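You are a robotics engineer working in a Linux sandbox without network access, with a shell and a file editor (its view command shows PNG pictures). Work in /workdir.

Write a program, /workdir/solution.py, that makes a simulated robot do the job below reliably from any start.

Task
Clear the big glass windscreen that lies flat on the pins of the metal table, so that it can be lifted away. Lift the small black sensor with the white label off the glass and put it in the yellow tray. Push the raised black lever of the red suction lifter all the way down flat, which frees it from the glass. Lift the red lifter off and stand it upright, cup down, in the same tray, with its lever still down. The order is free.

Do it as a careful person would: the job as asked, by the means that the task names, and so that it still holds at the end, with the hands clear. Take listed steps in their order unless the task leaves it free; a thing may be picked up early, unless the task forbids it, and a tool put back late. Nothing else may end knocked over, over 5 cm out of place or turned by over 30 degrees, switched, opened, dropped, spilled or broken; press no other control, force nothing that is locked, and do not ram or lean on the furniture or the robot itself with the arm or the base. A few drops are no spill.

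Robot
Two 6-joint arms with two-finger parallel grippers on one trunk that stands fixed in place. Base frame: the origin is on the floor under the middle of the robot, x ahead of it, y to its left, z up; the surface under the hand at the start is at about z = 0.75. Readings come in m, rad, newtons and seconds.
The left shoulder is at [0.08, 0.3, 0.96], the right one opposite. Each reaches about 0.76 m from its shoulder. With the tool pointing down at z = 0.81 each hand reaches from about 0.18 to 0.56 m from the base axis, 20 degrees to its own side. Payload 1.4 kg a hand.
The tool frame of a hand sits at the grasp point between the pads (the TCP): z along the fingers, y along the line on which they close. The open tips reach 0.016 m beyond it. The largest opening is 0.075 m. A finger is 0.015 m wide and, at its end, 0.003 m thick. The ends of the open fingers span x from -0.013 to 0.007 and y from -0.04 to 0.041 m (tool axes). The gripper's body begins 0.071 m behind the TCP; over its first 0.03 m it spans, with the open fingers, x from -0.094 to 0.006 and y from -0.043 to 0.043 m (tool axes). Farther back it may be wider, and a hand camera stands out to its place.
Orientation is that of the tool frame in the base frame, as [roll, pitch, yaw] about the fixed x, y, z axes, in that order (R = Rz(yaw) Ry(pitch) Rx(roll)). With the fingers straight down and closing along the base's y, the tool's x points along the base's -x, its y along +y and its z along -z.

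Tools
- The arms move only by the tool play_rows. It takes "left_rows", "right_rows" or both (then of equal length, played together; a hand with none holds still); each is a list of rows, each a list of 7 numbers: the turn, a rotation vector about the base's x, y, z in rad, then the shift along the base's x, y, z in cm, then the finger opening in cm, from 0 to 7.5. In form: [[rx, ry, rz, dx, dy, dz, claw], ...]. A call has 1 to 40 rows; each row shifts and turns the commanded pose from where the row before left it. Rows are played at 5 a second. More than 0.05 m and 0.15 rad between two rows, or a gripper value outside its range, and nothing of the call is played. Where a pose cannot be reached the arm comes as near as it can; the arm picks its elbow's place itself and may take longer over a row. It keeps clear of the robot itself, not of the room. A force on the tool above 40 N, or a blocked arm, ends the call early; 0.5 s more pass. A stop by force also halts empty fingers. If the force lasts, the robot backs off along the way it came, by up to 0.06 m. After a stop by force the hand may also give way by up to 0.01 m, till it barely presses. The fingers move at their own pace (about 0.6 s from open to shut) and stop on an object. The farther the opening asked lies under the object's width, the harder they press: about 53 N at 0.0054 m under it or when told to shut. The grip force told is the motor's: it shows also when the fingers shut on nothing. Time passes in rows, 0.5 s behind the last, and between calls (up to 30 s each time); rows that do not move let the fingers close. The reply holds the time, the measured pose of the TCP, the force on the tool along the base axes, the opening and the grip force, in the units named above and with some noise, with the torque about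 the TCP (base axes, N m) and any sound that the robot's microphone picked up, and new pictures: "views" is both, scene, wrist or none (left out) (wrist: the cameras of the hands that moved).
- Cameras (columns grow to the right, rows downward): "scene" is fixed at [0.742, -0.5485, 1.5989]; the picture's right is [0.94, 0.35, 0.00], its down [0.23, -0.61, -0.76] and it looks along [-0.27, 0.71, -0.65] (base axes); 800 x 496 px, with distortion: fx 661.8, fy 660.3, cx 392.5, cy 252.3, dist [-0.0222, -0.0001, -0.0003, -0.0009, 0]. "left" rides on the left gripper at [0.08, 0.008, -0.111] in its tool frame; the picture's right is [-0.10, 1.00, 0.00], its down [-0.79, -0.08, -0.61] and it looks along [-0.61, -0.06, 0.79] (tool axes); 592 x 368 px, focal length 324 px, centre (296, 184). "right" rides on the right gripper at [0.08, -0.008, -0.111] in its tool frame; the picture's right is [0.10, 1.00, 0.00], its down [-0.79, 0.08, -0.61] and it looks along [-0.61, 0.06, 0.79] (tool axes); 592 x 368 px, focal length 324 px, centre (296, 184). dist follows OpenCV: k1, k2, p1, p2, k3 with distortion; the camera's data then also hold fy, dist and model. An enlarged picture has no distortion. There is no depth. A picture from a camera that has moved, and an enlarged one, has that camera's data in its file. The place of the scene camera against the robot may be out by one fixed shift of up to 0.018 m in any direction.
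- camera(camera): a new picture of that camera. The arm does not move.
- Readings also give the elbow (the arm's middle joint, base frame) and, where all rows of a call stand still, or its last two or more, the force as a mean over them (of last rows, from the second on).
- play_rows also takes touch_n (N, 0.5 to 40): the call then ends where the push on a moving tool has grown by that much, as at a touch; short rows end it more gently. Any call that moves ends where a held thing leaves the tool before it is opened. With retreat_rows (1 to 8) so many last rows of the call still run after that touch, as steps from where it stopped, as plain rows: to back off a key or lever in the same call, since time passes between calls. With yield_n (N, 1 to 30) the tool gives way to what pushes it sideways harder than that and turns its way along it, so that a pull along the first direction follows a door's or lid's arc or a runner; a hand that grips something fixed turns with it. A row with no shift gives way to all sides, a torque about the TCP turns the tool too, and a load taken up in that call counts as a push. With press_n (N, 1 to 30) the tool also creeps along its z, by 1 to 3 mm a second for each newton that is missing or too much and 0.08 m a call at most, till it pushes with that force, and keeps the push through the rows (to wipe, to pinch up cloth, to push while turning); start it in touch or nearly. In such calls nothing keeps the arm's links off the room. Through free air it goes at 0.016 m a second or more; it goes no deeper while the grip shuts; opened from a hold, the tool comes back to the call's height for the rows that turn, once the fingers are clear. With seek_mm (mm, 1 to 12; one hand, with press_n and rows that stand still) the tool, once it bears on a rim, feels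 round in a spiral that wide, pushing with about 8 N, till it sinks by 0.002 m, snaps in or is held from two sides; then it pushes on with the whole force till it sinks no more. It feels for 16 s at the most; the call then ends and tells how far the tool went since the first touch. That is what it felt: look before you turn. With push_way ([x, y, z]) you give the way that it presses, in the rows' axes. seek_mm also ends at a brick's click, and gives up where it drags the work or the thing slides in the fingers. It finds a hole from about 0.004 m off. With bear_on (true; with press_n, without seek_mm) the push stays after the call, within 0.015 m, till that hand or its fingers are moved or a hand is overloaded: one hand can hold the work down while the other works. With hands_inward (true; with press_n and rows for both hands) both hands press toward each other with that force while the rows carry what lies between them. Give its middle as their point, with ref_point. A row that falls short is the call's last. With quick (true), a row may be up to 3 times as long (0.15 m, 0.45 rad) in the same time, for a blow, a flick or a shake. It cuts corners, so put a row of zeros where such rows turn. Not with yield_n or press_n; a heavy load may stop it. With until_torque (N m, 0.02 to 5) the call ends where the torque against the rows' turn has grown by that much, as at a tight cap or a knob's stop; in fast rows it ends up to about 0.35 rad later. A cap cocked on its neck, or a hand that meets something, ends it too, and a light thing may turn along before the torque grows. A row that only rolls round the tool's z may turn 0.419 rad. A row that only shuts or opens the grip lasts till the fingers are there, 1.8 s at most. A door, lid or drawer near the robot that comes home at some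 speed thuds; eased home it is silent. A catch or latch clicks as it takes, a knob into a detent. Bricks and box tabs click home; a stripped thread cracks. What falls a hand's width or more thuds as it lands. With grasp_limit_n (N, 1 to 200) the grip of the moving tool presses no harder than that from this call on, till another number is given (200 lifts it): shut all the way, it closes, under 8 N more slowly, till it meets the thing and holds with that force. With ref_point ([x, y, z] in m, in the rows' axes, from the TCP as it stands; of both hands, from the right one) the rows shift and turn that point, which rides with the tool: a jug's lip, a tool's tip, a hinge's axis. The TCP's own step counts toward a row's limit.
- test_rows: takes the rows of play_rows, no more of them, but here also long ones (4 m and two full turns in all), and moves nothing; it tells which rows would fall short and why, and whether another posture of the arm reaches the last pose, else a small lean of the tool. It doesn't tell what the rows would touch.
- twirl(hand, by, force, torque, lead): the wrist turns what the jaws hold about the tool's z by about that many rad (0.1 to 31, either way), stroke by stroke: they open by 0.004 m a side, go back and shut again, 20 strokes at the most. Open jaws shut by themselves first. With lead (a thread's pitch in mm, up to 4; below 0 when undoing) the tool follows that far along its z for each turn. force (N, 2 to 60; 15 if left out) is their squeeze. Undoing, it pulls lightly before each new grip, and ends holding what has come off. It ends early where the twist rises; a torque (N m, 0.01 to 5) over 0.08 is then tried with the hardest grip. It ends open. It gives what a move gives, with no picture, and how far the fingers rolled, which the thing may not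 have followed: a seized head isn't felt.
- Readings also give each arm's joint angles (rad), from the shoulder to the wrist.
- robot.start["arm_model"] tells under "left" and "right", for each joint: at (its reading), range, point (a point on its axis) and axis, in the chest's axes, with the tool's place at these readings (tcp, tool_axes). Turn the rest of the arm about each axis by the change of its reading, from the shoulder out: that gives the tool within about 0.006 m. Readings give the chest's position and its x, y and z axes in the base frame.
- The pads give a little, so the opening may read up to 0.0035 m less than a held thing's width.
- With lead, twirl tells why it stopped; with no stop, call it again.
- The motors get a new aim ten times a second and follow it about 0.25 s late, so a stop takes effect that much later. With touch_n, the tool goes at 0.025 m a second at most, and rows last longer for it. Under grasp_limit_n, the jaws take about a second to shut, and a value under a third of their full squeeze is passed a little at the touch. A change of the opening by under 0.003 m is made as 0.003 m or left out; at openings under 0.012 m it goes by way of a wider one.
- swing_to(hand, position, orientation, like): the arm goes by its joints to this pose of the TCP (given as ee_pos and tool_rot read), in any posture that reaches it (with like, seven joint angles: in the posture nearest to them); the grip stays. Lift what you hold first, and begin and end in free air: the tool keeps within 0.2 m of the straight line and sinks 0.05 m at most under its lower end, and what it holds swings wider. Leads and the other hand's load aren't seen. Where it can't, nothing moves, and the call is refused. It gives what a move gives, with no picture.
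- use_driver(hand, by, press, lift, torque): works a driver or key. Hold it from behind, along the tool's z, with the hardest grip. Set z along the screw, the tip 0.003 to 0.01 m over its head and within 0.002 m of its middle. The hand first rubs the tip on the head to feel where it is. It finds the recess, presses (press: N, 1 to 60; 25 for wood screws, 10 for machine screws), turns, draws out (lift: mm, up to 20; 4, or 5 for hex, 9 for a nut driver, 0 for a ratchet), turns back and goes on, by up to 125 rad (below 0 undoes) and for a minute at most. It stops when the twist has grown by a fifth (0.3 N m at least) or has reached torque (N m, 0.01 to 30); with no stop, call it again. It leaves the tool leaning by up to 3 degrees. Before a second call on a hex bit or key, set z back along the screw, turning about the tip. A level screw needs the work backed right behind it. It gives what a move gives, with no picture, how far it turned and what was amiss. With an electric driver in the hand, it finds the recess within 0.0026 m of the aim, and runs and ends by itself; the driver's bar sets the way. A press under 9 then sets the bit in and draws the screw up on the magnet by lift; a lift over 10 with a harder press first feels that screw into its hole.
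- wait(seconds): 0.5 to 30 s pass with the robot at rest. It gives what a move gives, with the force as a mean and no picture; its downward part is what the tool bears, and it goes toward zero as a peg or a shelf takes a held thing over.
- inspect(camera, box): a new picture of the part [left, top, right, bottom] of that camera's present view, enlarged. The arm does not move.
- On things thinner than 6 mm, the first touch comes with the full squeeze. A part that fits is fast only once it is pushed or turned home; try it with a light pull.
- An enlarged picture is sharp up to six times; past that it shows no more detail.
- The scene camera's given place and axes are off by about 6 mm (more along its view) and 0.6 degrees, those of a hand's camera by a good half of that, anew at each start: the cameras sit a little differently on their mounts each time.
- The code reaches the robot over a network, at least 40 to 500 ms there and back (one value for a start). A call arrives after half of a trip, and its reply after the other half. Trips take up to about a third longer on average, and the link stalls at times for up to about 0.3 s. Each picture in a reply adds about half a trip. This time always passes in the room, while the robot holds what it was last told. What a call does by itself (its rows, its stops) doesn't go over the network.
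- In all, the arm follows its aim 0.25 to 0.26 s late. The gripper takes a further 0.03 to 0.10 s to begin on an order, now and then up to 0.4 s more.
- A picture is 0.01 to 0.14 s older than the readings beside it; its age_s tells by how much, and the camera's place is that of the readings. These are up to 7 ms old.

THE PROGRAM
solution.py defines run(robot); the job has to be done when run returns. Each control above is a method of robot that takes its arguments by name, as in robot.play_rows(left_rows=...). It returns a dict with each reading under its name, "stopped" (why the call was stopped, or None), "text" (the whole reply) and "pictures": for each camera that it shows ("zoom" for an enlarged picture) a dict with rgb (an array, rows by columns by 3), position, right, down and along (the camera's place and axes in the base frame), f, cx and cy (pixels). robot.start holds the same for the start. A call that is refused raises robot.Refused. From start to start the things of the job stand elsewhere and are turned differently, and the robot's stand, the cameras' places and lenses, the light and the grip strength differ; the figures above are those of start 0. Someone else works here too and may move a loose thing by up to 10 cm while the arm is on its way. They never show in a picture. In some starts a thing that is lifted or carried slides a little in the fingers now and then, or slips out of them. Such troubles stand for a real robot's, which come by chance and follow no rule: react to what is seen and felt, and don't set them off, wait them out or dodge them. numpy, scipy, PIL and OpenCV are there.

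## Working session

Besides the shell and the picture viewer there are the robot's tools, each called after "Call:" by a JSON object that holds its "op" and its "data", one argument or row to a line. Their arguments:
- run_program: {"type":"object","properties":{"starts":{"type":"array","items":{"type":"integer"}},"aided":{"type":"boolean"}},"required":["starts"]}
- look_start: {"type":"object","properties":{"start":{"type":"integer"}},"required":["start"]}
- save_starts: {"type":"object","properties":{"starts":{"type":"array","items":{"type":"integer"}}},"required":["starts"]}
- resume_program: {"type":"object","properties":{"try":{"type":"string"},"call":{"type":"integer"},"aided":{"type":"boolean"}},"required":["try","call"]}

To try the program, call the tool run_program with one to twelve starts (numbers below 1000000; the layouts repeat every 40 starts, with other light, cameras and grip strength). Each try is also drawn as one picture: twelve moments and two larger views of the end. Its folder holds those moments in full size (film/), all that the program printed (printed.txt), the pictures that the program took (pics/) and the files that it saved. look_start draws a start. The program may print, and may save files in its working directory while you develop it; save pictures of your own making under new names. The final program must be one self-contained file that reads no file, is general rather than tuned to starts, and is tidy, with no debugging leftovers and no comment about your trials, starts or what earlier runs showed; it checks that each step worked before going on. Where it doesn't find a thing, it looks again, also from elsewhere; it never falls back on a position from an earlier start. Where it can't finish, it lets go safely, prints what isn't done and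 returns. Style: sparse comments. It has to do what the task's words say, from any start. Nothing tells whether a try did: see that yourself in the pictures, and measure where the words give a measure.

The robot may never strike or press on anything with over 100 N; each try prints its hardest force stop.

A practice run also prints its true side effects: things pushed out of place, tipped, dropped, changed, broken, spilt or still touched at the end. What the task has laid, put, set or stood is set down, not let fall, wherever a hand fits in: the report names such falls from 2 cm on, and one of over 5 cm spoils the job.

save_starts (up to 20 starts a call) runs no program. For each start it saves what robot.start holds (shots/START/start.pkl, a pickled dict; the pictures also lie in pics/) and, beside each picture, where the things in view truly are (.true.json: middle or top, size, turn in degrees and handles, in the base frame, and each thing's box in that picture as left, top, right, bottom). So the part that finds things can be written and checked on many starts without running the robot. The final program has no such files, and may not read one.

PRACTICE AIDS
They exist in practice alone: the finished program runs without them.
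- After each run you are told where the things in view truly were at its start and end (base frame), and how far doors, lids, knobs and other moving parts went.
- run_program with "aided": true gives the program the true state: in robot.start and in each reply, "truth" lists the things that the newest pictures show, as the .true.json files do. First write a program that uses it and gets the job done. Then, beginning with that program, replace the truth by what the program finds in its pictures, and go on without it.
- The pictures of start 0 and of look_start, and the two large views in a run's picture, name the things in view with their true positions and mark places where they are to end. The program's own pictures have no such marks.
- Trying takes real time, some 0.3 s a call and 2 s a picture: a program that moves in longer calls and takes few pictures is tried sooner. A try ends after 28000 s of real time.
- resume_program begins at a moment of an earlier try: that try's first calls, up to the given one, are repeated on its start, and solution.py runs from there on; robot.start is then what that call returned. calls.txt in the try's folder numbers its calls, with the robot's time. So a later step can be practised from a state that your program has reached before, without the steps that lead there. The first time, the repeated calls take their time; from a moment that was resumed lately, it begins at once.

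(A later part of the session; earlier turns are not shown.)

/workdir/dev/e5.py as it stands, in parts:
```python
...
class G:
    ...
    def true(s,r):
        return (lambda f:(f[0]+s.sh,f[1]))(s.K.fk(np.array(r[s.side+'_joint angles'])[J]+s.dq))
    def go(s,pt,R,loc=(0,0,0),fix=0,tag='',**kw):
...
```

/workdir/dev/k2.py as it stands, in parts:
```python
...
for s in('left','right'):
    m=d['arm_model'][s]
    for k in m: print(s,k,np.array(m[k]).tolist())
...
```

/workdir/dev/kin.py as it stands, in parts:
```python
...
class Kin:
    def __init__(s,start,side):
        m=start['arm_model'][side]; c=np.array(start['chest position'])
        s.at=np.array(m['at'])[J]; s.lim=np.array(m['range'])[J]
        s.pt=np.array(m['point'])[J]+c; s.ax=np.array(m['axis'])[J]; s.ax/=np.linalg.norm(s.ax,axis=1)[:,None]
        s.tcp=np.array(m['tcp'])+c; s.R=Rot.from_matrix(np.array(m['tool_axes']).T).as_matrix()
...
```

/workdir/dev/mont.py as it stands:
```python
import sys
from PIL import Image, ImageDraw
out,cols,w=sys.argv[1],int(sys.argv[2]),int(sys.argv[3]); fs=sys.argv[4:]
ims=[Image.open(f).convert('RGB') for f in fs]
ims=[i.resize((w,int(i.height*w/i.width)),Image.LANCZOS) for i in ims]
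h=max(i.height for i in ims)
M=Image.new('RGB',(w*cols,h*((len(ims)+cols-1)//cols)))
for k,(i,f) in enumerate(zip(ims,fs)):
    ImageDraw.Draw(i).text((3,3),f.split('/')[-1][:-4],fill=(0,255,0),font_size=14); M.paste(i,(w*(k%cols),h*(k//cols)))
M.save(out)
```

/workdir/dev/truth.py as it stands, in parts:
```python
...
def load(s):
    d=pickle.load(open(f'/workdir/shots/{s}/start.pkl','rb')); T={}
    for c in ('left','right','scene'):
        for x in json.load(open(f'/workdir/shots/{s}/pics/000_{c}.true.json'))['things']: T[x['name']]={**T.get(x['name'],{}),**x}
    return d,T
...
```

View /workdir/dev/m.png

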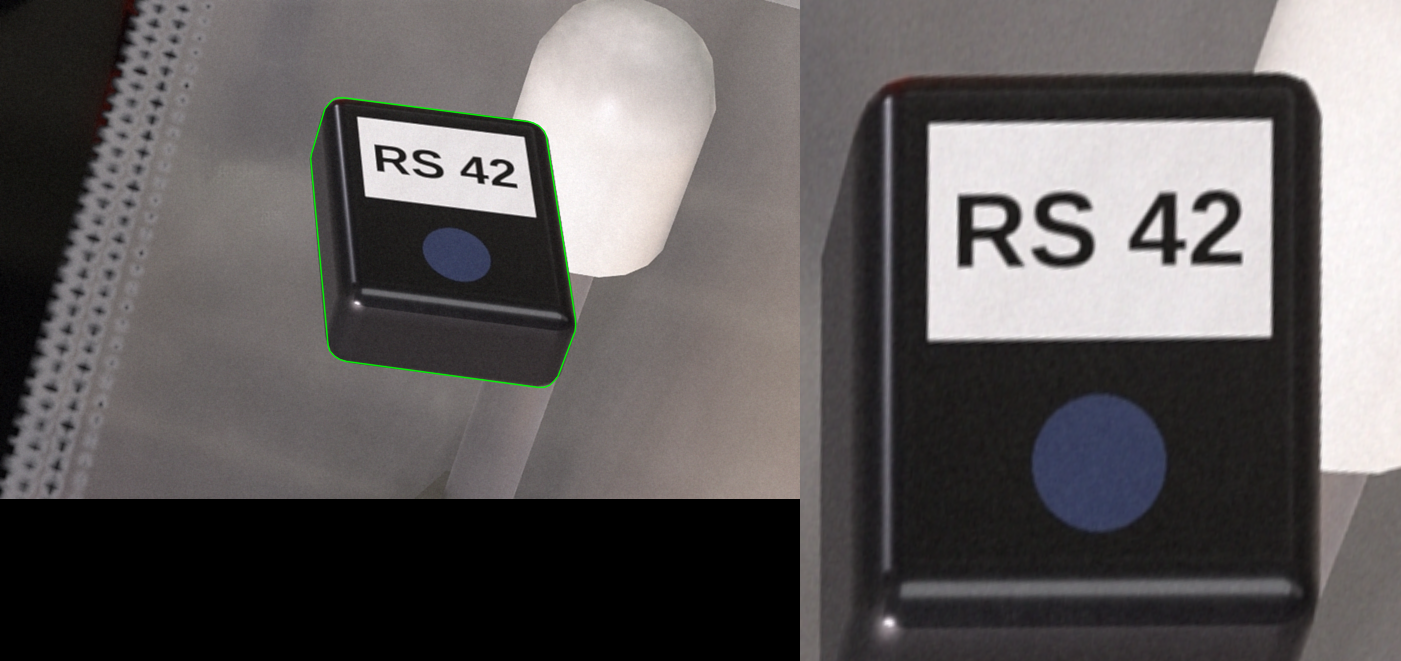

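```bash
mkdir -p /workdir/dev/src; cd /workdir; cat > dev/src/1_geometry.py <<'EOF'
"""Clears the windscreen: the sensor and the released suction lifter go into the yellow tray."""
import cv2
import numpy as np
from scipy.ndimage import binary_fill_holes
from scipy.optimize import least_squares
from scipy.spatial.transform import Rotation

DEG = np.pi / 180
X, Y, Z = 0, 1, 2


class Setback(Exception):
    """A step did not work out."""


# ---------------------------------------------------------------- poses (4 x 4, with any leading axes)

def turn(axis, angle):
    T = np.zeros(np.shape(angle) + (4, 4))
    i, j = (axis + 1) % 3, (axis + 2) % 3
    T[..., axis, axis] = T[..., 3, 3] = 1
    T[..., i, i] = T[..., j, j] = np.cos(angle)
    T[..., j, i] = np.sin(angle)
    T[..., i, j] = -np.sin(angle)
    return T


def shift(x=0.0, y=0.0, z=0.0):
    p = np.stack(np.broadcast_arrays(x, y, z), -1)
    T = np.tile(np.eye(4), p.shape[:-1] + (1, 1))
    T[..., :3, 3] = p
    return T


def position(T):
    return T[..., :3, 3]


def heading(T):
    return np.arctan2(T[..., 1, 0], T[..., 0, 0])


def tilt(T):
    return np.arccos(np.clip(T[..., 2, 2], -1, 1))


def inverse(T):
    return np.linalg.inv(T)


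def apply(T, points):
    return points @ np.swapaxes(T[..., :3, :3], -1, -2) + T[..., None, :3, 3]


def placed(T, point, local=(0, 0, 0)):
    """T's orientation, with its point `local` at `point`."""
    offset = np.asarray(point) - (position(T) + np.einsum('...ij,...j->...i', T[..., :3, :3], local))
    return shift(*np.moveaxis(offset, -1, 0)) @ T


def twist(v):
    """The pose for [rotation vector, shift]."""
    T = shift(*np.moveaxis(v[..., 3:], -1, 0))
    T[..., :3, :3] = Rotation.from_rotvec(v[..., :3]).as_matrix()
    return T


def untwist(T):
    return np.concatenate([Rotation.from_matrix(T[..., :3, :3]).as_rotvec(), position(T)], -1)


def pointing(azimuth, lean, roll=0.0):
    """Fingers leaning from straight down toward `azimuth`."""
    return turn(Z, azimuth) @ turn(Y, np.pi - lean) @ turn(Z, roll)


def line(A, B, n=12):
    s = np.linspace(0, 1, n)[:, None]
    turned = A @ twist(s * untwist(inverse(A) @ B) * [1, 1, 1, 0, 0, 0])
    return placed(turned, position(A) + s * (position(B) - position(A)))


def grid(*axes):
    return [a.ravel() for a in np.meshgrid(*axes, indexing='ij')]


# ---------------------------------------------------------------- kinematics

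UPPER_ARM, FOREARM, WRIST, ELBOW_CRANK = 0.264, 0.25224, 0.0738, 0.2402
JOINT_AXES = (Z, Y, Y, Y, X, Z)
JOINT_PLACES = (shift(), shift(x=0.02), shift(z=UPPER_ARM), shift(z=FOREARM), shift(z=WRIST), shift())
TOOL = shift(0.0441, 0, 0.1667)
JOINT_LOW = np.array([-2.4, -1.4, 0.1, -1.22, -1.4, -1.87])
JOINT_HIGH = np.array([2.4, 1.95, 2.76, 1.7, 1.4, 1.87])


def forward(base, q):
    """The frames of the six joints and of the tool."""
    frames = [base]
    for k, (axis, place) in enumerate(zip(JOINT_AXES, JOINT_PLACES)):
        frames.append(frames[-1] @ place @ turn(axis, q[..., k]))
    return frames[1:] + [frames[-1] @ TOOL]


def backward(base, T):
    """Joint angles for a tool pose; the elbow comes out straight where the pose is too far."""
    W = inverse(base) @ T @ inverse(TOOL)
    swing = np.arctan2(W[..., 1, 3], W[..., 0, 3])
    M = turn(Z, -swing) @ W
    pitch = np.arctan2(M[..., 0, 2], M[..., 2, 2]) % (2 * np.pi)
    out, up = M[..., 0, 3] - 0.02 - WRIST * np.sin(pitch), M[..., 2, 3] - WRIST * np.cos(pitch)
    elbow = np.arccos(np.clip((out ** 2 + up ** 2 - UPPER_ARM ** 2 - FOREARM ** 2) / (2 * UPPER_ARM * FOREARM), -1, 1))
    shoulder = np.arctan2(out, up) - np.arctan2(FOREARM * np.sin(elbow), UPPER_ARM + FOREARM * np.cos(elbow))
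    yaw = -np.arcsin(np.clip(M[..., 1, 2], -1, 1))
    return np.stack([swing, shoulder, elbow, pitch - shoulder - elbow, yaw, np.arctan2(M[..., 1, 0], M[..., 1, 1])], -1)


def leverage(frames, local):
    """Joint torques for one newton that hangs from a point of the tool."""
    point = position(frames[-1] @ shift(*local))
    return np.stack([-np.cross(F[..., :3, axis], point - position(F))[..., 2]
                     for F, axis in zip(frames, JOINT_AXES)], -1)


def slack(q):
    return np.minimum(q - JOINT_LOW, JOINT_HIGH - q).min(-1)


def joint_angles(reply, side):
    q, sign = np.array(reply[side + '_joint angles']), 1 if side == 'right' else -1
    return np.array([sign * q[0], q[1], q[3] - ELBOW_CRANK, q[4] + ELBOW_CRANK, sign * (q[5] - np.pi / 2), sign * q[6]])


def arm_base(start, side):
    points = np.array(start['arm_model'][side]['point']) + start['chest position']
    return shift(points[0, X], points[0, Y], points[1, Z])
EOF
cat > dev/k3.py <<'EOF'
exec(open('dev/src/1_geometry.py').read())
import pickle
np.set_printoptions(precision=4,suppress=True,linewidth=200)
L=pickle.load(open('runs/006_start5/log.pkl','rb'))
E=[]
for r in L:
  for s in('left','right'):
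    if s+'_joint angles' not in r: continue
    B=arm_base(L[0],s); q=joint_angles(r,s); T=forward(B,q)[-1]
    M=Rotation.from_euler('xyz',r[s+'_tool_rot']).as_matrix()
    E.append(np.r_[1000*(position(T)-r[s+'_ee_pos']),Rotation.from_matrix(T[:3,:3]@M.T).as_rotvec()/DEG,np.abs(backward(B,T)-q).max()])
E=np.array(E); print(E.mean(0),E.std(0),np.abs(E).max(0))
print(leverage(forward(B,q),(0,0,0)),q)
print(pointing(0,0))
EOF
python3 dev/k3.py; grep -n "def grav" -A8 dev/cal*.py | head -30
```

```text
[ 0.0839  0.1118 -0.2552  0.0121  0.0071  0.0393  0.    ] [0.194  0.2704 0.3199 0.0438 0.0723 0.068  0.    ] [0.5287 0.8277 0.8614 0.157  0.191  0.1604 0.    ]
[-0.      0.3767  0.2553  0.0056 -0.0274  0.0064] [ 0.878   0.478   0.9518  1.5122  0.0992 -0.264 ]
[[-1.  0.  0.  0.]
 [ 0.  1.  0.  0.]
 [-0.  0. -1.  0.]
 [ 0.  0.  0.  1.]]
dev/cal2.py:7:def grav(K,q):
dev/cal2.py-8-    x,M,P,A=K.fk(q)
dev/cal2.py-9-    ms=[(1,1.3,(P[1]+P[2])/2),(2,1.0,(P[2]+P[3])/2),(3,0.45,(P[3]+P[4])/2),(4,0.4,P[5]),(5,0.7,x-M[:,2]*0.1-M[:,0]*0.04)]
dev/cal2.py-10-    return np.array([sum(m*np.cross(c-P[j],[0,0,-9.8])@A[j] for k,m,c in ms if k>=j) for j in range(6)])
dev/cal2.py-11-for run in sorted({d['run'] for d in D}):
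dev/cal2.py-12-  st=pickle.load(open(f'runs/{run}/log.pkl','rb'))[0]
dev/cal2.py-13-  for s in('left','right'):
dev/cal2.py-14-    K=Kin(st,s); ds=[d for d in D if d['run']==run and d['side']==s]
dev/cal2.py-15-    for d in ds:
--
dev/cal3.py:7:src=open('dev/cal2.py').read(); exec(src[src.index('def grav'):src.index('for run in')])
dev/cal3.py-8-def lparts(s):
dev/cal3.py-9-    r1,z1,r2,z2,r3,z3,z4,ly,lw,lx,rb,hb,zb=s
dev/cal3.py-10-    dome=np.vstack([ring(r1,z1),ring(r2,z2),ring(r3,z3),ring(0.012,z4)])
dev/cal3.py-11-    bar=np.vstack([ring(rb,-hb,20),ring(rb,hb,20)])[:,[0,2,1]]+[0,0,zb]
dev/cal3.py-12-    return [dome,bar]+[box([0,k*ly,0.05],[lx,lw,0.036]) for k in(-1,1)]
dev/cal3.py-13-s0=np.array([.0562,.0054,.0546,.0132,.0346,.0198,.026,.0482,.0059,.0062,.0106,.0554,.0858, .1,.08,.1,.08,.008,.035,0,0])
dev/cal3.py-14-def tparts(s): return [np.vstack([slab(s[0],s[1],s[4],s[5],s[5])[:20],slab(s[2],s[3],s[4],0,0)[:20]])]
dev/cal3.py-15-groups=[(r,s) for r in sorted({d['run'] for d in D}) for s in('left','right')]
```

```bash
cd /workdir; cat > dev/e6.py <<'EOF'
import pickle
np.set_printoptions(precision=3,suppress=True,linewidth=200)
CAL={'right':([0.89,0.79,-0.97,-2.73,-0.74,0.28],[-7.2,-9.6,0.3]),'left':([-0.6,1.3,-2,7.58,-1.1,0.28],[24,3.4,-8])}
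LOG=[]
class A:
    def __init__(s,robot,side):
        s.r=robot; s.side=side; s.B=arm_base(robot.start,side); s.q=joint_angles(robot.start,side); s.c=s.q.copy(); s.g=s.q.copy()
        s.dq=np.array(CAL[side][0])*DEG; s.TB=shift(*np.array(CAL[side][1])/1000)@s.B; s.claw=7.5; s.trim=np.zeros(6); s.tag=''
    def play(s,c,pace=0.03,**kw):
        a,b=forward(s.B,s.c)[-1],forward(s.B,c)[-1]
        n=int(max(np.linalg.norm(position(a)-position(b))/pace,np.abs(c-s.c).max()/(pace*3)))+1
        T=forward(s.B,np.linspace(s.c,c,n+1))[-1]
        rows=np.c_[Rotation.from_matrix((T[1:]@inverse(T[:-1]))[:,:3,:3]).as_rotvec(),100*np.diff(position(T),axis=0),np.full(n,s.claw)].tolist()+[[0]*6+[s.claw]]*2
        for i in range(0,len(rows),40): r=s.r.play_rows(**{s.side+'_rows':rows[i:i+40]},**kw)
        q=joint_angles(r,s.side); LOG.append(dict(side=s.side,tag=s.tag,c=c.copy(),c0=s.c,q=q,q0=s.q,r=r)); s.c=c.copy(); s.q=q; return r
    def sync(s):
        T=forward(s.B,s.c)[-1]
        r=s.r.swing_to(hand=s.side,position=position(T).tolist(),orientation=Rotation.from_matrix(T[:3,:3]).as_euler('xyz').tolist()); s.q=joint_angles(r,s.side)
    def go(s,T,loc=(0,0,0),fix=0,tag='',**kw):
        g=backward(s.TB,T)-s.dq
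        if slack(g)<0: print('limit',g)
        for i in range(fix+1):
            c=g+s.trim; c[2]=max(c[2],0.03)
            r=s.play(c,**kw); err=position(forward(s.TB,s.q+s.dq)[-1]@shift(*loc))-position(T@shift(*loc))
            if i<fix:
                if np.linalg.norm(err)<0.002: break
                s.trim+=0.8*(g-s.q)
        if tag:
            t={t['name']:t for t in r['truth']}
            print(tag,'err',(1000*err).round(0),'el %.2f'%g[2],r[s.side+'_gripper_width'],r['stopped'] or '',t['red lifter lever']['now'],t['suction lifter']['centre'],t['rain sensor']['centre'],t['rain sensor']['yaw'],[l for l in r['text'].split('\n') if l.startswith('heard')])
        return r
def run(robot):
    L,R=A(robot,'left'),A(robot,'right')
    for g in(L,R):
        y=g.B[1,3]; g.go(placed(pointing(0,5*DEG),[0.38,y,1.0])); g.sync(); g.go(placed(pointing(0,45*DEG),[0.42,y,1.14]))
    O=pointing(19*DEG,74*DEG,-90*DEG); tip=np.array([-0.002,0.012,0.015])
    if (O[:3,:3]@tip)[2]>(O[:3,:3]@(tip*[1,-1,1]))[2]: tip[1]*=-1
    S=np.array([0.784,-0.043,0.991]); u=np.array([np.cos(20*DEG),np.sin(20*DEG),0]); R.claw=2.0; R.tag='drag'
    at=lambda k,z:placed(O,S-k*u+[0,0,z],tip)
    R.go(at(0.15,0.1)); R.go(at(0.06,0.04))
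    R.go(at(0.012,0.02),tip,fix=3,tag='hover',views='both')
    for dz in(0.005,-0.01,-0.025): R.go(at(0.012,dz),tip,tag='down',pace=0.005)
    robot.inspect(camera='scene',box=[440,330,680,480])
    for k in(0.03,0.06,0.09,0.11): R.go(at(0.012+k,-0.025),tip,tag='drag',pace=0.005,views='scene')
    robot.inspect(camera='scene',box=[380,330,620,480])
    R.go(at(0.12,0.06),tip,tag='up',views='scene'); R.trim*=0; R.tag=''
    R.go(placed(pointing(0,50*DEG),[0.45,-0.3,1.15]))
    RL=shift(0.72,0.1011,0.9568)@turn(X,-5.8*DEG)
    O=pointing(-15*DEG,60*DEG,90*DEG); tip=np.array([-0.002,0,0.015]); L.claw=0; L.tag='lever'
    L.go(RL@placed(O,[-0.1,0.02,0.17],tip))
    L.go(RL@placed(O,[-0.030,0,0.115],tip),tip,fix=3,tag='hover')
    for x,z in((-.04,.065),(-.05,.035),(-.05,.015)): L.go(RL@placed(O,[x,0,z],tip),tip,tag='push',pace=0.005)
    L.go(RL@placed(O,[-0.08,0,0.1],tip))
    O=pointing(0,55*DEG,90*DEG)@turn(Y,12*DEG); loc=np.array([-0.003,0,-0.002]); L.claw=4.8
    G=RL@placed(O,[0,0,0.0858],loc); print(heading(G@turn(Y,-np.pi/2))/DEG)
    L.go(G@shift(z=-0.05),loc,fix=1); L.go(G,loc,fix=3,tag='at',pace=0.01); L.claw=0; L.go(G,loc,tag='grip',views='both')
    L.tag='load'
    L.go(shift(-0.02,0,0.04)@G,loc,fix=5,tag='lift',pace=0.01,views='scene'); print(L.trim/DEG)
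    rng=np.random.default_rng(0)
    for k in range(14):
        p=[rng.uniform(0.3,0.6),rng.uniform(0.1,0.4),rng.uniform(1.16,1.22)]
        T=placed(turn(Z,rng.uniform(-0.6,0.3))@G,p,loc)
        if slack(backward(L.TB,T)-L.dq)>0.1: L.go(T,loc,fix=1,pace=0.02)
    L.go(placed(G,[0.42,0.1,1.1],loc),loc,fix=1,pace=0.02,views='both')
    for z in(0.95,0.89,0.86,0.845): L.go(placed(turn(Z,-0.3)@G,[0.37,0.085,z],loc),loc,fix=2,pace=0.02,tag='low',views='both')
    L.tag='';R.tag='free'
    for k in range(24):
        T=placed(pointing(rng.uniform(-0.5,0.3),rng.uniform(20,70)*DEG,rng.uniform(-1.6,1.6)),[rng.uniform(0.35,0.72),rng.uniform(-0.55,-0.25),rng.uniform(1.12,1.22)])
        if slack(backward(R.TB,T)-R.dq)>0.1: R.trim*=0; R.go(T,fix=1)
    pickle.dump([robot.start]+LOG,open('log.pkl','wb'))
EOF
cat dev/src/1_geometry.py dev/e6.py > solution.py
```

```text
(no output)
```

Call:
{"op": "run_program", "data": {
  "starts": [0],
  "aided": true
}}

```text
start 0: the program ran to its end; ended at 240 s after 93 calls; force stops 1, the hardest at 40 N; side effects: lifter tipped; picture: runs/009_start0/film.png
truly, at the start (base frame, m): rain sensor middle [0.784, -0.043, 0.98], turned 12.0 degrees; kit tray top [0.369, 0.077, 0.754], turned -63.0 degrees; red lifter lever middle [0.704, 0.106, 1.014], turned to 51.9 degrees (shut 0.0, open 52.0); suction lifter middle [0.72, 0.106, 1.005], turned -90.0 degrees; near stop roller middle [0.594, -0.19, 0.901], turned to 0.0 degrees (shut 0.0, open 360.0); kit tray middle [0.369, 0.077, 0.767], turned -63.0 degrees; far stop roller middle [0.594, -0.56, 0.901], turned to 0.0 degrees (shut 0.0, open 360.0)
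truly, at the end (base frame, m): rain sensor middle [0.791, -0.039, 0.979], turned 18.0 degrees; kit tray top [0.365, 0.076, 0.754], turned -63.0 degrees; red lifter lever middle [0.617, 0.232, 1.004], turned to 0.7 degrees (shut 0.0, open 52.0); suction lifter middle [0.606, 0.244, 0.98], turned 129.0 degrees; kit tray middle [0.365, 0.076, 0.767], turned -63.0 degrees; far stop roller middle [0.594, -0.56, 0.901], turned to 0.0 degrees (shut 0.0, open 360.0); near stop roller middle [0.594, -0.19, 0.901], turned to 0.0 degrees (shut 0.0, open 360.0)
truly, parts that move: red lifter lever turns from 0 (shut) to 52 (open) degrees: 51.9 at the start, -0 to 51.9 on the way, 0.7 at the end; near stop roller turns from 0 (shut) to 360 (open) degrees: 0 at the start, 0 to 0 on the way, 0 at the end; far stop roller turns from 0 (shut) to 360 (open) degrees: 0 at the start, 0 to 0 on the way, 0 at the end; glass feeler slides from 0 (shut) to 25 (open) mm: 10.8 at the start, 10.8 to 10.8 on the way, 10.8 at the end
limit [ 0.41   1.301  0.017  0.584  0.103 -1.55 ]
hover err [-8. -3. -5.] el 0.02 0.0202  51.9 [0.72, 0.106, 1.005] [0.785, -0.042, 0.979] 13.0 []
limit [ 0.41   1.329  0.017  0.556  0.103 -1.55 ]
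down err [ -6.  -3. -47.] el 0.02 0.0202  51.9 [0.72, 0.106, 1.005] [0.791, -0.039, 0.979] 18.0 []
limit [ 0.41   1.357  0.017  0.528  0.103 -1.55 ]
down err [ 2.  0. -7.] el 0.02 0.0197  51.9 [0.72, 0.106, 1.005] [0.791, -0.039, 0.979] 18.0 []
down err [ 5.  1. 39.] el 0.20 0.0202  51.9 [0.72, 0.106, 1.005] [0.791, -0.039, 0.979] 18.0 []
drag err [16.  5. 53.] el 0.72 0.0202  51.9 [0.72, 0.106, 1.005] [0.791, -0.039, 0.979] 18.0 []
drag err [23.  9. 54.] el 1.00 0.0202  51.9 [0.72, 0.106, 1.005] [0.791, -0.039, 0.979] 18.0 []
drag err [28.  9. 55.] el 1.22 0.0202  51.9 [0.72, 0.106, 1.005] [0.791, -0.039, 0.979] 18.0 []
drag err [30. 10. 55.] el 1.35 0.0202  51.9 [0.72, 0.106, 1.005] [0.791, -0.039, 0.979] 18.0 []
up err [20.  4. 54.] el 1.16 0.0202  51.9 [0.72, 0.106, 1.005] [0.791, -0.039, 0.979] 18.0 []
hover err [1. 1. 0.] el 0.95 0.0  51.9 [0.72, 0.106, 1.005] [0.791, -0.039, 0.979] 18.0 []
push err [13. -0. 29.] el 1.19 0.0  50.0 [0.72, 0.106, 1.005] [0.791, -0.039, 0.979] 18.0 []
push err [16.  1. 52.] el 1.32 0.0  43.3 [0.72, 0.106, 1.005] [0.791, -0.039, 0.979] 18.0 []
push err [17.  3. 70.] el 1.36 0.0  42.8 [0.72, 0.105, 1.005] [0.791, -0.039, 0.979] 18.0 []
10.613837656482474
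limit [-0.504  1.034  0.035  1.131 -0.534  1.136]
limit [-0.458  1.109  0.035  1.037 -0.5    1.172]
at err [-65.  29. -38.] el 0.03 0.048  -0.0 [0.689, 0.126, 1.028] [0.791, -0.039, 0.979] 18.0 []
limit [-0.458  1.109  0.035  1.037 -0.5    1.172]
grip err [-78.  35. -60.] el 0.03 0.0  -0.0 [0.665, 0.137, 1.029] [0.791, -0.039, 0.979] 18.0 []
limit [-0.475  1.029  0.035  1.123 -0.512  1.16 ]
lift err [-233.  120. -302.] el 0.03 0.0  0.7 [0.606, 0.244, 0.98] [0.791, -0.039, 0.979] 18.0 []
[   3.345   55.146 -223.563   39.304    7.259   -0.768]
low err [2. 4. 2.] el 2.11 0.0  0.7 [0.606, 0.244, 0.98] [0.791, -0.039, 0.979] 18.0 []
low err [ 1.  1. -2.] el 2.24 0.0  0.7 [0.606, 0.244, 0.98] [0.791, -0.039, 0.979] 18.0 []
low err [ 1. -0.  0.] el 2.28 0.0  0.7 [0.606, 0.244, 0.98] [0.791, -0.039, 0.979] 18.0 []
low err [ 1. -0.  0.] el 2.29 0.0  0.7 [0.606, 0.244, 0.98] [0.791, -0.039, 0.979] 18.0 []
```

```bash
cd /workdir; cat > dev/k4.py <<'EOF'
exec(open('dev/src/1_geometry.py').read())
import pickle,sys
np.set_printoptions(precision=2,suppress=True,linewidth=200)
L=pickle.load(open(sys.argv[1]+'/log.pkl','rb')); st=L[0]; D=[]
for e in L[1:]:
    s=e['side']; B=arm_base(st,s); F=forward(B,e['q']); r=e['r']; f=np.array(r[s+'_force']); m=np.array(r[s+'_ft_torque'])
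    tau=np.array([Fj[:3,a]@(np.cross(position(F[-1])-position(Fj),f)+m) for Fj,a in zip(F,JOINT_AXES)])
    D.append((e,tau))
    if e['tag'] in('lever','free'): print(s[0],e['tag'],'q',e['q'],'c-q',(e['c']-e['q'])/DEG,'dir',np.sign(e['q']-e['q0']).astype(int),'tau',tau,f)
for j in range(6):
    a=np.array([((e['c']-e['q'])[j],t[j]) for e,t in D if e['tag'] in('lever','free','') and e['c'][2]>0.3])
    k=np.polyfit(a[:,0],a[:,1],1); print(j,k,np.std(np.polyval(k,a[:,0])-a[:,1]))
EOF
python3 dev/k4.py runs/009_start0
```

```text
l lever q [-0.39  0.25  1.15  0.55 -0.05  1.41] c-q [ 0.03  0.09  0.39 -0.89  0.17  0.5 ] dir [-1  1 -1 -1 -1  1] tau [ 0.67  0.5   1.52  1.07 -0.27 -0.22] [-4.   2.5 -2.6]
l lever q [-0.38  0.53  0.96  0.46 -0.05  1.41] c-q [ 0.11  0.82 -0.61 -0.17  0.32  0.47] dir [ 1  1 -1 -1  1  1] tau [-0.56  0.19  1.48  1.1  -0.06 -0.21] [-7.   1.2 -2.1]
l lever q [-0.38  0.55  0.94  0.46 -0.05  1.42] c-q [ 0.13  0.78 -0.36 -0.26  0.28  0.28] dir [ 1  1 -1 -1  1  1] tau [-0.03  0.58  1.7   1.18 -0.15 -0.23] [-6.3  1.9 -2.6]
l lever q [-0.38  0.55  0.94  0.45 -0.05  1.42] c-q [ 0.06  0.66 -0.25 -0.24  0.3   0.2 ] dir [ 1  1  0 -1  0  0] tau [ 0.19 -0.13  0.55  0.47 -0.17 -0.13] [-3.2  1.2 -0.6]
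l lever q [-0.39  0.53  1.15  0.18 -0.06  1.42] c-q [-0.29  0.47  1.83  3.12  0.43 -0.24] dir [-1 -1  1 -1 -1 -1] tau [ 0.31 -1.98 -2.61 -1.32  0.13  0.16] [ 5.4 -1.1  4.6]
l lever q [-0.4   0.49  1.27  0.03 -0.09  1.42] c-q [-0.32  1.72  2.26  4.62  1.19 -0.63] dir [-1 -1  1 -1 -1  0] tau [-0.09 -3.33 -2.87 -1.33  0.08  0.2 ] [ 1.2 -0.4  6. ]
l lever q [-0.41  0.5   1.31 -0.04 -0.1   1.42] c-q [-0.43  3.04  2.55  4.97  1.5  -0.74] dir [-1  1  1 -1 -1  0] tau [ 0.46 -4.88 -2.81 -1.26 -0.32  0.17] [-4.3  2.3  7.5]
l lever q [-0.42  0.38  1.29  0.29 -0.09  1.41] c-q [-0.23 -0.99 -0.4   0.41  0.58 -0.4 ] dir [-1 -1 -1  1  1 -1] tau [ 0.41  1.58  1.34  0.6  -0.07 -0.08] [ 0.1  0.7 -2.9]
l lever q [-0.51  0.98  0.26  0.99 -0.58  1.16] c-q [  0.45   4.06 -13.4    7.87   3.17  -1.29] dir [-1  1 -1  1 -1 -1] tau [ 0.58  2.69  1.91  0.92  0.03 -0.11] [-1.2  1.3 -4.7]
l lever q [-0.51  0.94  0.32  1.03 -0.55  1.14] c-q [  0.77   8.66 -16.55  12.18   3.71  -1.06] dir [-1 -1  1  1  1 -1] tau [-1.4  -2.46 -2.7  -2.03  0.53  0.44] [ 8.3 -5.   5.9]
l lever q [-0.48  0.96  0.34  0.91 -0.54  1.18] c-q [  1.51  12.16 -17.92  13.53   4.68  -1.18] dir [ 1  1  1 -1  1  1] tau [-0.35 -3.58 -1.13  0.67 -0.97  0.  ] [-9.4  2.1  4.8]
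l lever q [-0.47  1.    0.31  0.88 -0.56  1.2 ] c-q [  2.24  16.81 -16.32  21.01   7.72  -2.67] dir [ 1  1 -1 -1 -1  1] tau [-2.57 -9.36 -5.58 -1.66 -0.65  0.51] [-4.3 -2.8 15.4]
l lever q [-0.47  0.98  0.33  0.84 -0.59  1.21] c-q [  3.    22.74 -17.12  30.68  12.38  -4.58] dir [ 0 -1  1 -1 -1  1] tau [ 1.63 -0.83  0.96  1.63 -1.36 -0.29] [-12.    6.   -0.8]
l lever q [-0.48  0.86  0.54  0.92 -0.56  1.12] c-q [  3.82  35.32 -29.5   35.15  14.77  -1.37] dir [-1 -1  1  1  1 -1] tau [-0.8  -3.34 -2.58 -1.13 -0.08  0.3 ] [ 2.3 -1.9  6.3]
l lever q [-0.48  0.88  0.56  1.   -0.56  1.11] c-q [  3.82  34.41 -30.3   30.74  14.89  -0.45] dir [ 0  1  1  1 -1 -1] tau [-1.32 -3.43 -2.85 -1.37 -0.1   0.33] [ 3.3 -3.2  6.5]
r free q [-0.33 -0.46  1.69  0.93 -0.13 -0.97] c-q [-1.2  -0.53 -0.27  0.86 -1.48 -0.04] dir [-1 -1  1 -1 -1 -1] tau [-0.   -0.59 -1.42 -0.84  0.05 -0.09] [ 1.9 -0.5  3.1]
r free q [-0.35 -0.46  1.69  0.93 -0.15 -0.97] c-q [-1.42 -0.61 -0.48  1.37 -1.85 -0.07] dir [-1 -1  0  1 -1  0] tau [ 0.58  0.25  0.11 -0.08 -0.28  0.01] [ 1.4  1.4 -0.5]
r free q [ 0.15  0.47  0.57  1.    0.1  -1.21] c-q [ 0.1  -0.8   0.35 -0.03 -0.16  0.39] dir [ 1  1 -1  1  1 -1] tau [-0.21  0.37  1.44  1.49  0.15  0.26] [-6.2 -0.7 -3.4]
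r free q [ 0.15  0.46  0.58  0.98  0.1  -1.2 ] c-q [ 0.19 -1.21  0.22  0.93 -0.17  0.6 ] dir [ 0 -1  1 -1 -1  1] tau [ 0.06 -0.22 -0.42 -0.36 -0.05 -0.11] [1.4 0.1 1.1]
r free q [-0.09 -0.11  1.08  1.16 -0.22 -0.23] c-q [-1.07 -0.51  0.06  1.39 -1.49  0.64] dir [-1 -1  1  1 -1  1] tau [-0.1  -0.2  -1.2  -1.17  0.09 -0.15] [ 3.5 -0.3  2.6]
r free q [-0.1  -0.11  1.08  1.19 -0.24 -0.22] c-q [-1.07 -0.86  0.11  0.72 -1.59  0.41] dir [-1 -1  0  1 -1  1] tau [ 0.29  0.16 -0.08 -0.21 -0.07 -0.03] [1.  0.8 0. ]
r free q [ 0.08 -0.1   1.25  1.2  -0.11 -0.9 ] c-q [ 0.   -0.48  0.    0.72 -0.11  0.52] dir [ 1  1  1  1  1 -1] tau [-0.47 -0.29 -0.84 -0.57  0.19 -0.11] [ 2.  -1.2  2. ]
r free q [ 0.08 -0.1   1.25  1.2  -0.11 -0.9 ] c-q [ 0.01 -0.69  0.    1.18 -0.2   0.94] dir [ 0 -1  0  1  0  0] tau [-0.45  0.07 -0.5  -0.53  0.19 -0.13] [ 2.2 -1.2  0.8]
r free q [-0.57  0.04  0.84  1.51 -0.35  0.75] c-q [-1.03 -0.58  0.59  0.06 -1.24  0.37] dir [-1  1 -1  1 -1  1] tau [ 0.4  -0.12 -0.12 -0.06 -0.14 -0.02] [0.6 0.9 0.3]
r free q [-0.58  0.04  0.84  1.52 -0.36  0.76] c-q [-1.04 -1.04  1.17 -0.41 -1.43  0.37] dir [-1  0 -1  1 -1  1] tau [ 0.36  0.97  1.23  0.65  0.12 -0.14] [-0.5  1.3 -3.9]
r free q [ 0.32 -0.27  1.41  0.9   0.54 -0.38] c-q [-0.05 -1.07  0.59  0.23 -0.24  0.15] dir [ 1 -1  1 -1  1 -1] tau [ 0.05 -0.69 -1.43 -0.81 -0.   -0.08] [2.  0.1 3.6]
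r free q [ 0.32 -0.28  1.41  0.9   0.54 -0.38] c-q [-0.09 -1.35  0.95  0.41 -0.43  0.26] dir [ 0 -1  1  0  0  0] tau [-0.09 -0.52 -1.1  -0.67  0.03 -0.04] [ 1.7 -0.3  2.6]
r free q [-0.08  0.33  1.09  0.6  -0.08  1.3 ] c-q [-0.47 -0.53  1.6  -1.53 -0.49  1.  ] dir [-1  1 -1 -1 -1  1] tau [ 0.83  0.23  1.41  1.07 -0.34 -0.22] [-5.4  1.4 -2.2]
r free q [-0.08  0.33  1.1   0.57 -0.08  1.32] c-q [-0.56 -0.89  2.07 -1.27 -0.59  0.88] dir [-1 -1  1 -1 -1  1] tau [ 0.33 -0.41 -0.73 -0.44 -0.05  0.06] [1.8 0.6 1.4]
r free q [-0.41 -0.04  0.97  1.34  0.01  0.67] c-q [-0.98 -0.92 -0.46  1.01 -0.75  0.01] dir [-1 -1 -1  1  1 -1] tau [ 0.35  0.91  0.86  0.29 -0.13  0.06] [ 0.7  0.9 -2.6]
r free q [-0.42 -0.05  0.95  1.37  0.01  0.67] c-q [-1.08 -1.36  0.15  0.39 -1.06  0.02] dir [-1 -1 -1  1 -1  0] tau [ 0.42  1.06  0.97  0.33 -0.13 -0.02] [ 0.9  0.9 -2.9]
r free q [-0.12  0.29  0.91  1.14 -0.02 -1.03] c-q [-0.14 -0.38  0.24  0.21 -0.37  0.31] dir [ 1  1 -1 -1 -1 -1] tau [-0.45  0.46  1.31  1.14  0.15  0.18] [-4.1 -0.1 -2.3]
r free q [-0.12  0.28  0.92  1.13 -0.02 -1.02] c-q [-0.25 -0.56 -0.08  1.07 -0.67  0.39] dir [ 0 -1  1 -1  0  1] tau [ 0.07 -0.75 -1.37 -1.   -0.01 -0.17] [ 3.2 -0.5  2.8]
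0 [-17.15   0.01] 0.30721602973749196
1 [-56.84  -0.47] 0.8491134164695379
2 [-46.7    0.24] 1.1008684523622112
3 [-22.11   0.19] 0.5993756870786027
4 [-0.51 -0.04] 0.14588155934609237
5 [-8.56 -0.01] 0.11140665487183225
```

```bash
cd /workdir; cat > dev/k5.py <<'EOF'
exec(open('dev/src/1_geometry.py').read())
np.set_printoptions(precision=3,suppress=True,linewidth=200)
B=shift(-0.02,0,0.96)
for w in(0.0,0.02,0.075):
  for lean in(45,50,55,60,65,70,75,80):
    az,roll,d=grid(np.arange(-30,31,3)*DEG,np.array([70,80,90,100,107,115,125])*DEG,np.arange(.55,.8,.002))
    O=pointing(az,lean*DEG,roll); tip=np.array([-0.002,w/2+0.003,0.015])
    if (O[0,:3,:3]@tip)[2]>(O[0,:3,:3]@(tip*[1,-1,1]))[2]: tip[1]*=-1
    T=placed(O,np.c_[d,0*d,0*d+0.995],tip); q=backward(B,T); ok=(slack(q)>0)&(q[:,2]>0.2)
    i=np.argmax(np.where(ok,d,0)); print(w,lean,'d %.3f'%d[i],az[i]/DEG,roll[i]/DEG,q[i])
EOF
python3 dev/k5.py; python3 dev/mont.py dev/m.png 3 560 $(ls runs/009_start0/pics/*_scene.png | sed -n 2,4p) $(ls runs/009_start0/pics/*_zoom.png) $(ls runs/009_start0/pics/*_right.png | sed -n 2p)
```

```text
0.0 45 d 0.656 -3.0 107.0 [-0.063  1.03   0.246  1.08  -0.008  1.86 ]
0.0 50 d 0.678 -12.0 100.0 [-0.021  1.076  0.209  0.993  0.144  1.867]
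0.0 55 d 0.698 -12.0 100.0 [-0.017  1.111  0.214  0.865  0.157  1.857]
0.0 60 d 0.716 -12.0 100.0 [-0.014  1.147  0.221  0.735  0.169  1.844]
0.0 65 d 0.732 -14.999999999999998 100.0 [0.004 1.19  0.214 0.617 0.241 1.86 ]
0.0 70 d 0.746 -12.0 100.0 [-0.009  1.238  0.204  0.485  0.188  1.815]
0.0 75 d 0.756 -18.0 100.0 [0.025 1.281 0.2   0.366 0.327 1.836]
0.0 80 d 0.764 -18.0 100.0 [0.026 1.32  0.209 0.226 0.335 1.807]
0.02 45 d 0.646 -3.0 107.0 [-0.07   1.014  0.249  1.093 -0.012  1.855]
0.02 50 d 0.668 -12.0 100.0 [-0.027  1.045  0.239  0.994  0.14   1.864]
0.02 55 d 0.690 -12.0 100.0 [-0.022  1.099  0.205  0.886  0.153  1.853]
0.02 60 d 0.708 -12.0 100.0 [-0.019  1.119  0.241  0.742  0.165  1.842]
0.02 65 d 0.726 -14.999999999999998 100.0 [-0.     1.175  0.208  0.637  0.236  1.858]
0.02 70 d 0.740 -18.0 100.0 [0.018 1.217 0.205 0.516 0.312 1.863]
0.02 75 d 0.752 -18.0 100.0 [0.021 1.258 0.209 0.38  0.323 1.835]
0.02 80 d 0.762 -14.999999999999998 100.0 [0.006 1.3   0.213 0.239 0.264 1.793]
0.075 45 d 0.618 -12.0 100.0 [-0.049  0.971  0.235  1.157  0.114  1.86 ]
0.075 50 d 0.642 -12.0 100.0 [-0.043  0.997  0.245  1.033  0.128  1.853]
0.075 55 d 0.666 -12.0 100.0 [-0.037  1.045  0.218  0.925  0.141  1.845]
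0.075 60 d 0.688 -14.999999999999998 100.0 [-0.018  1.079  0.222  0.806  0.21   1.869]
0.075 65 d 0.708 -14.999999999999998 100.0 [-0.014  1.123  0.211  0.685  0.224  1.852]
0.075 70 d 0.724 -18.0 100.0 [0.006 1.141 0.254 0.542 0.3   1.858]
0.075 75 d 0.740 -18.0 100.0 [0.009 1.195 0.23  0.421 0.312 1.832]
0.075 80 d 0.752 -21.0 100.0 [0.028 1.242 0.222 0.296 0.389 1.818]
```

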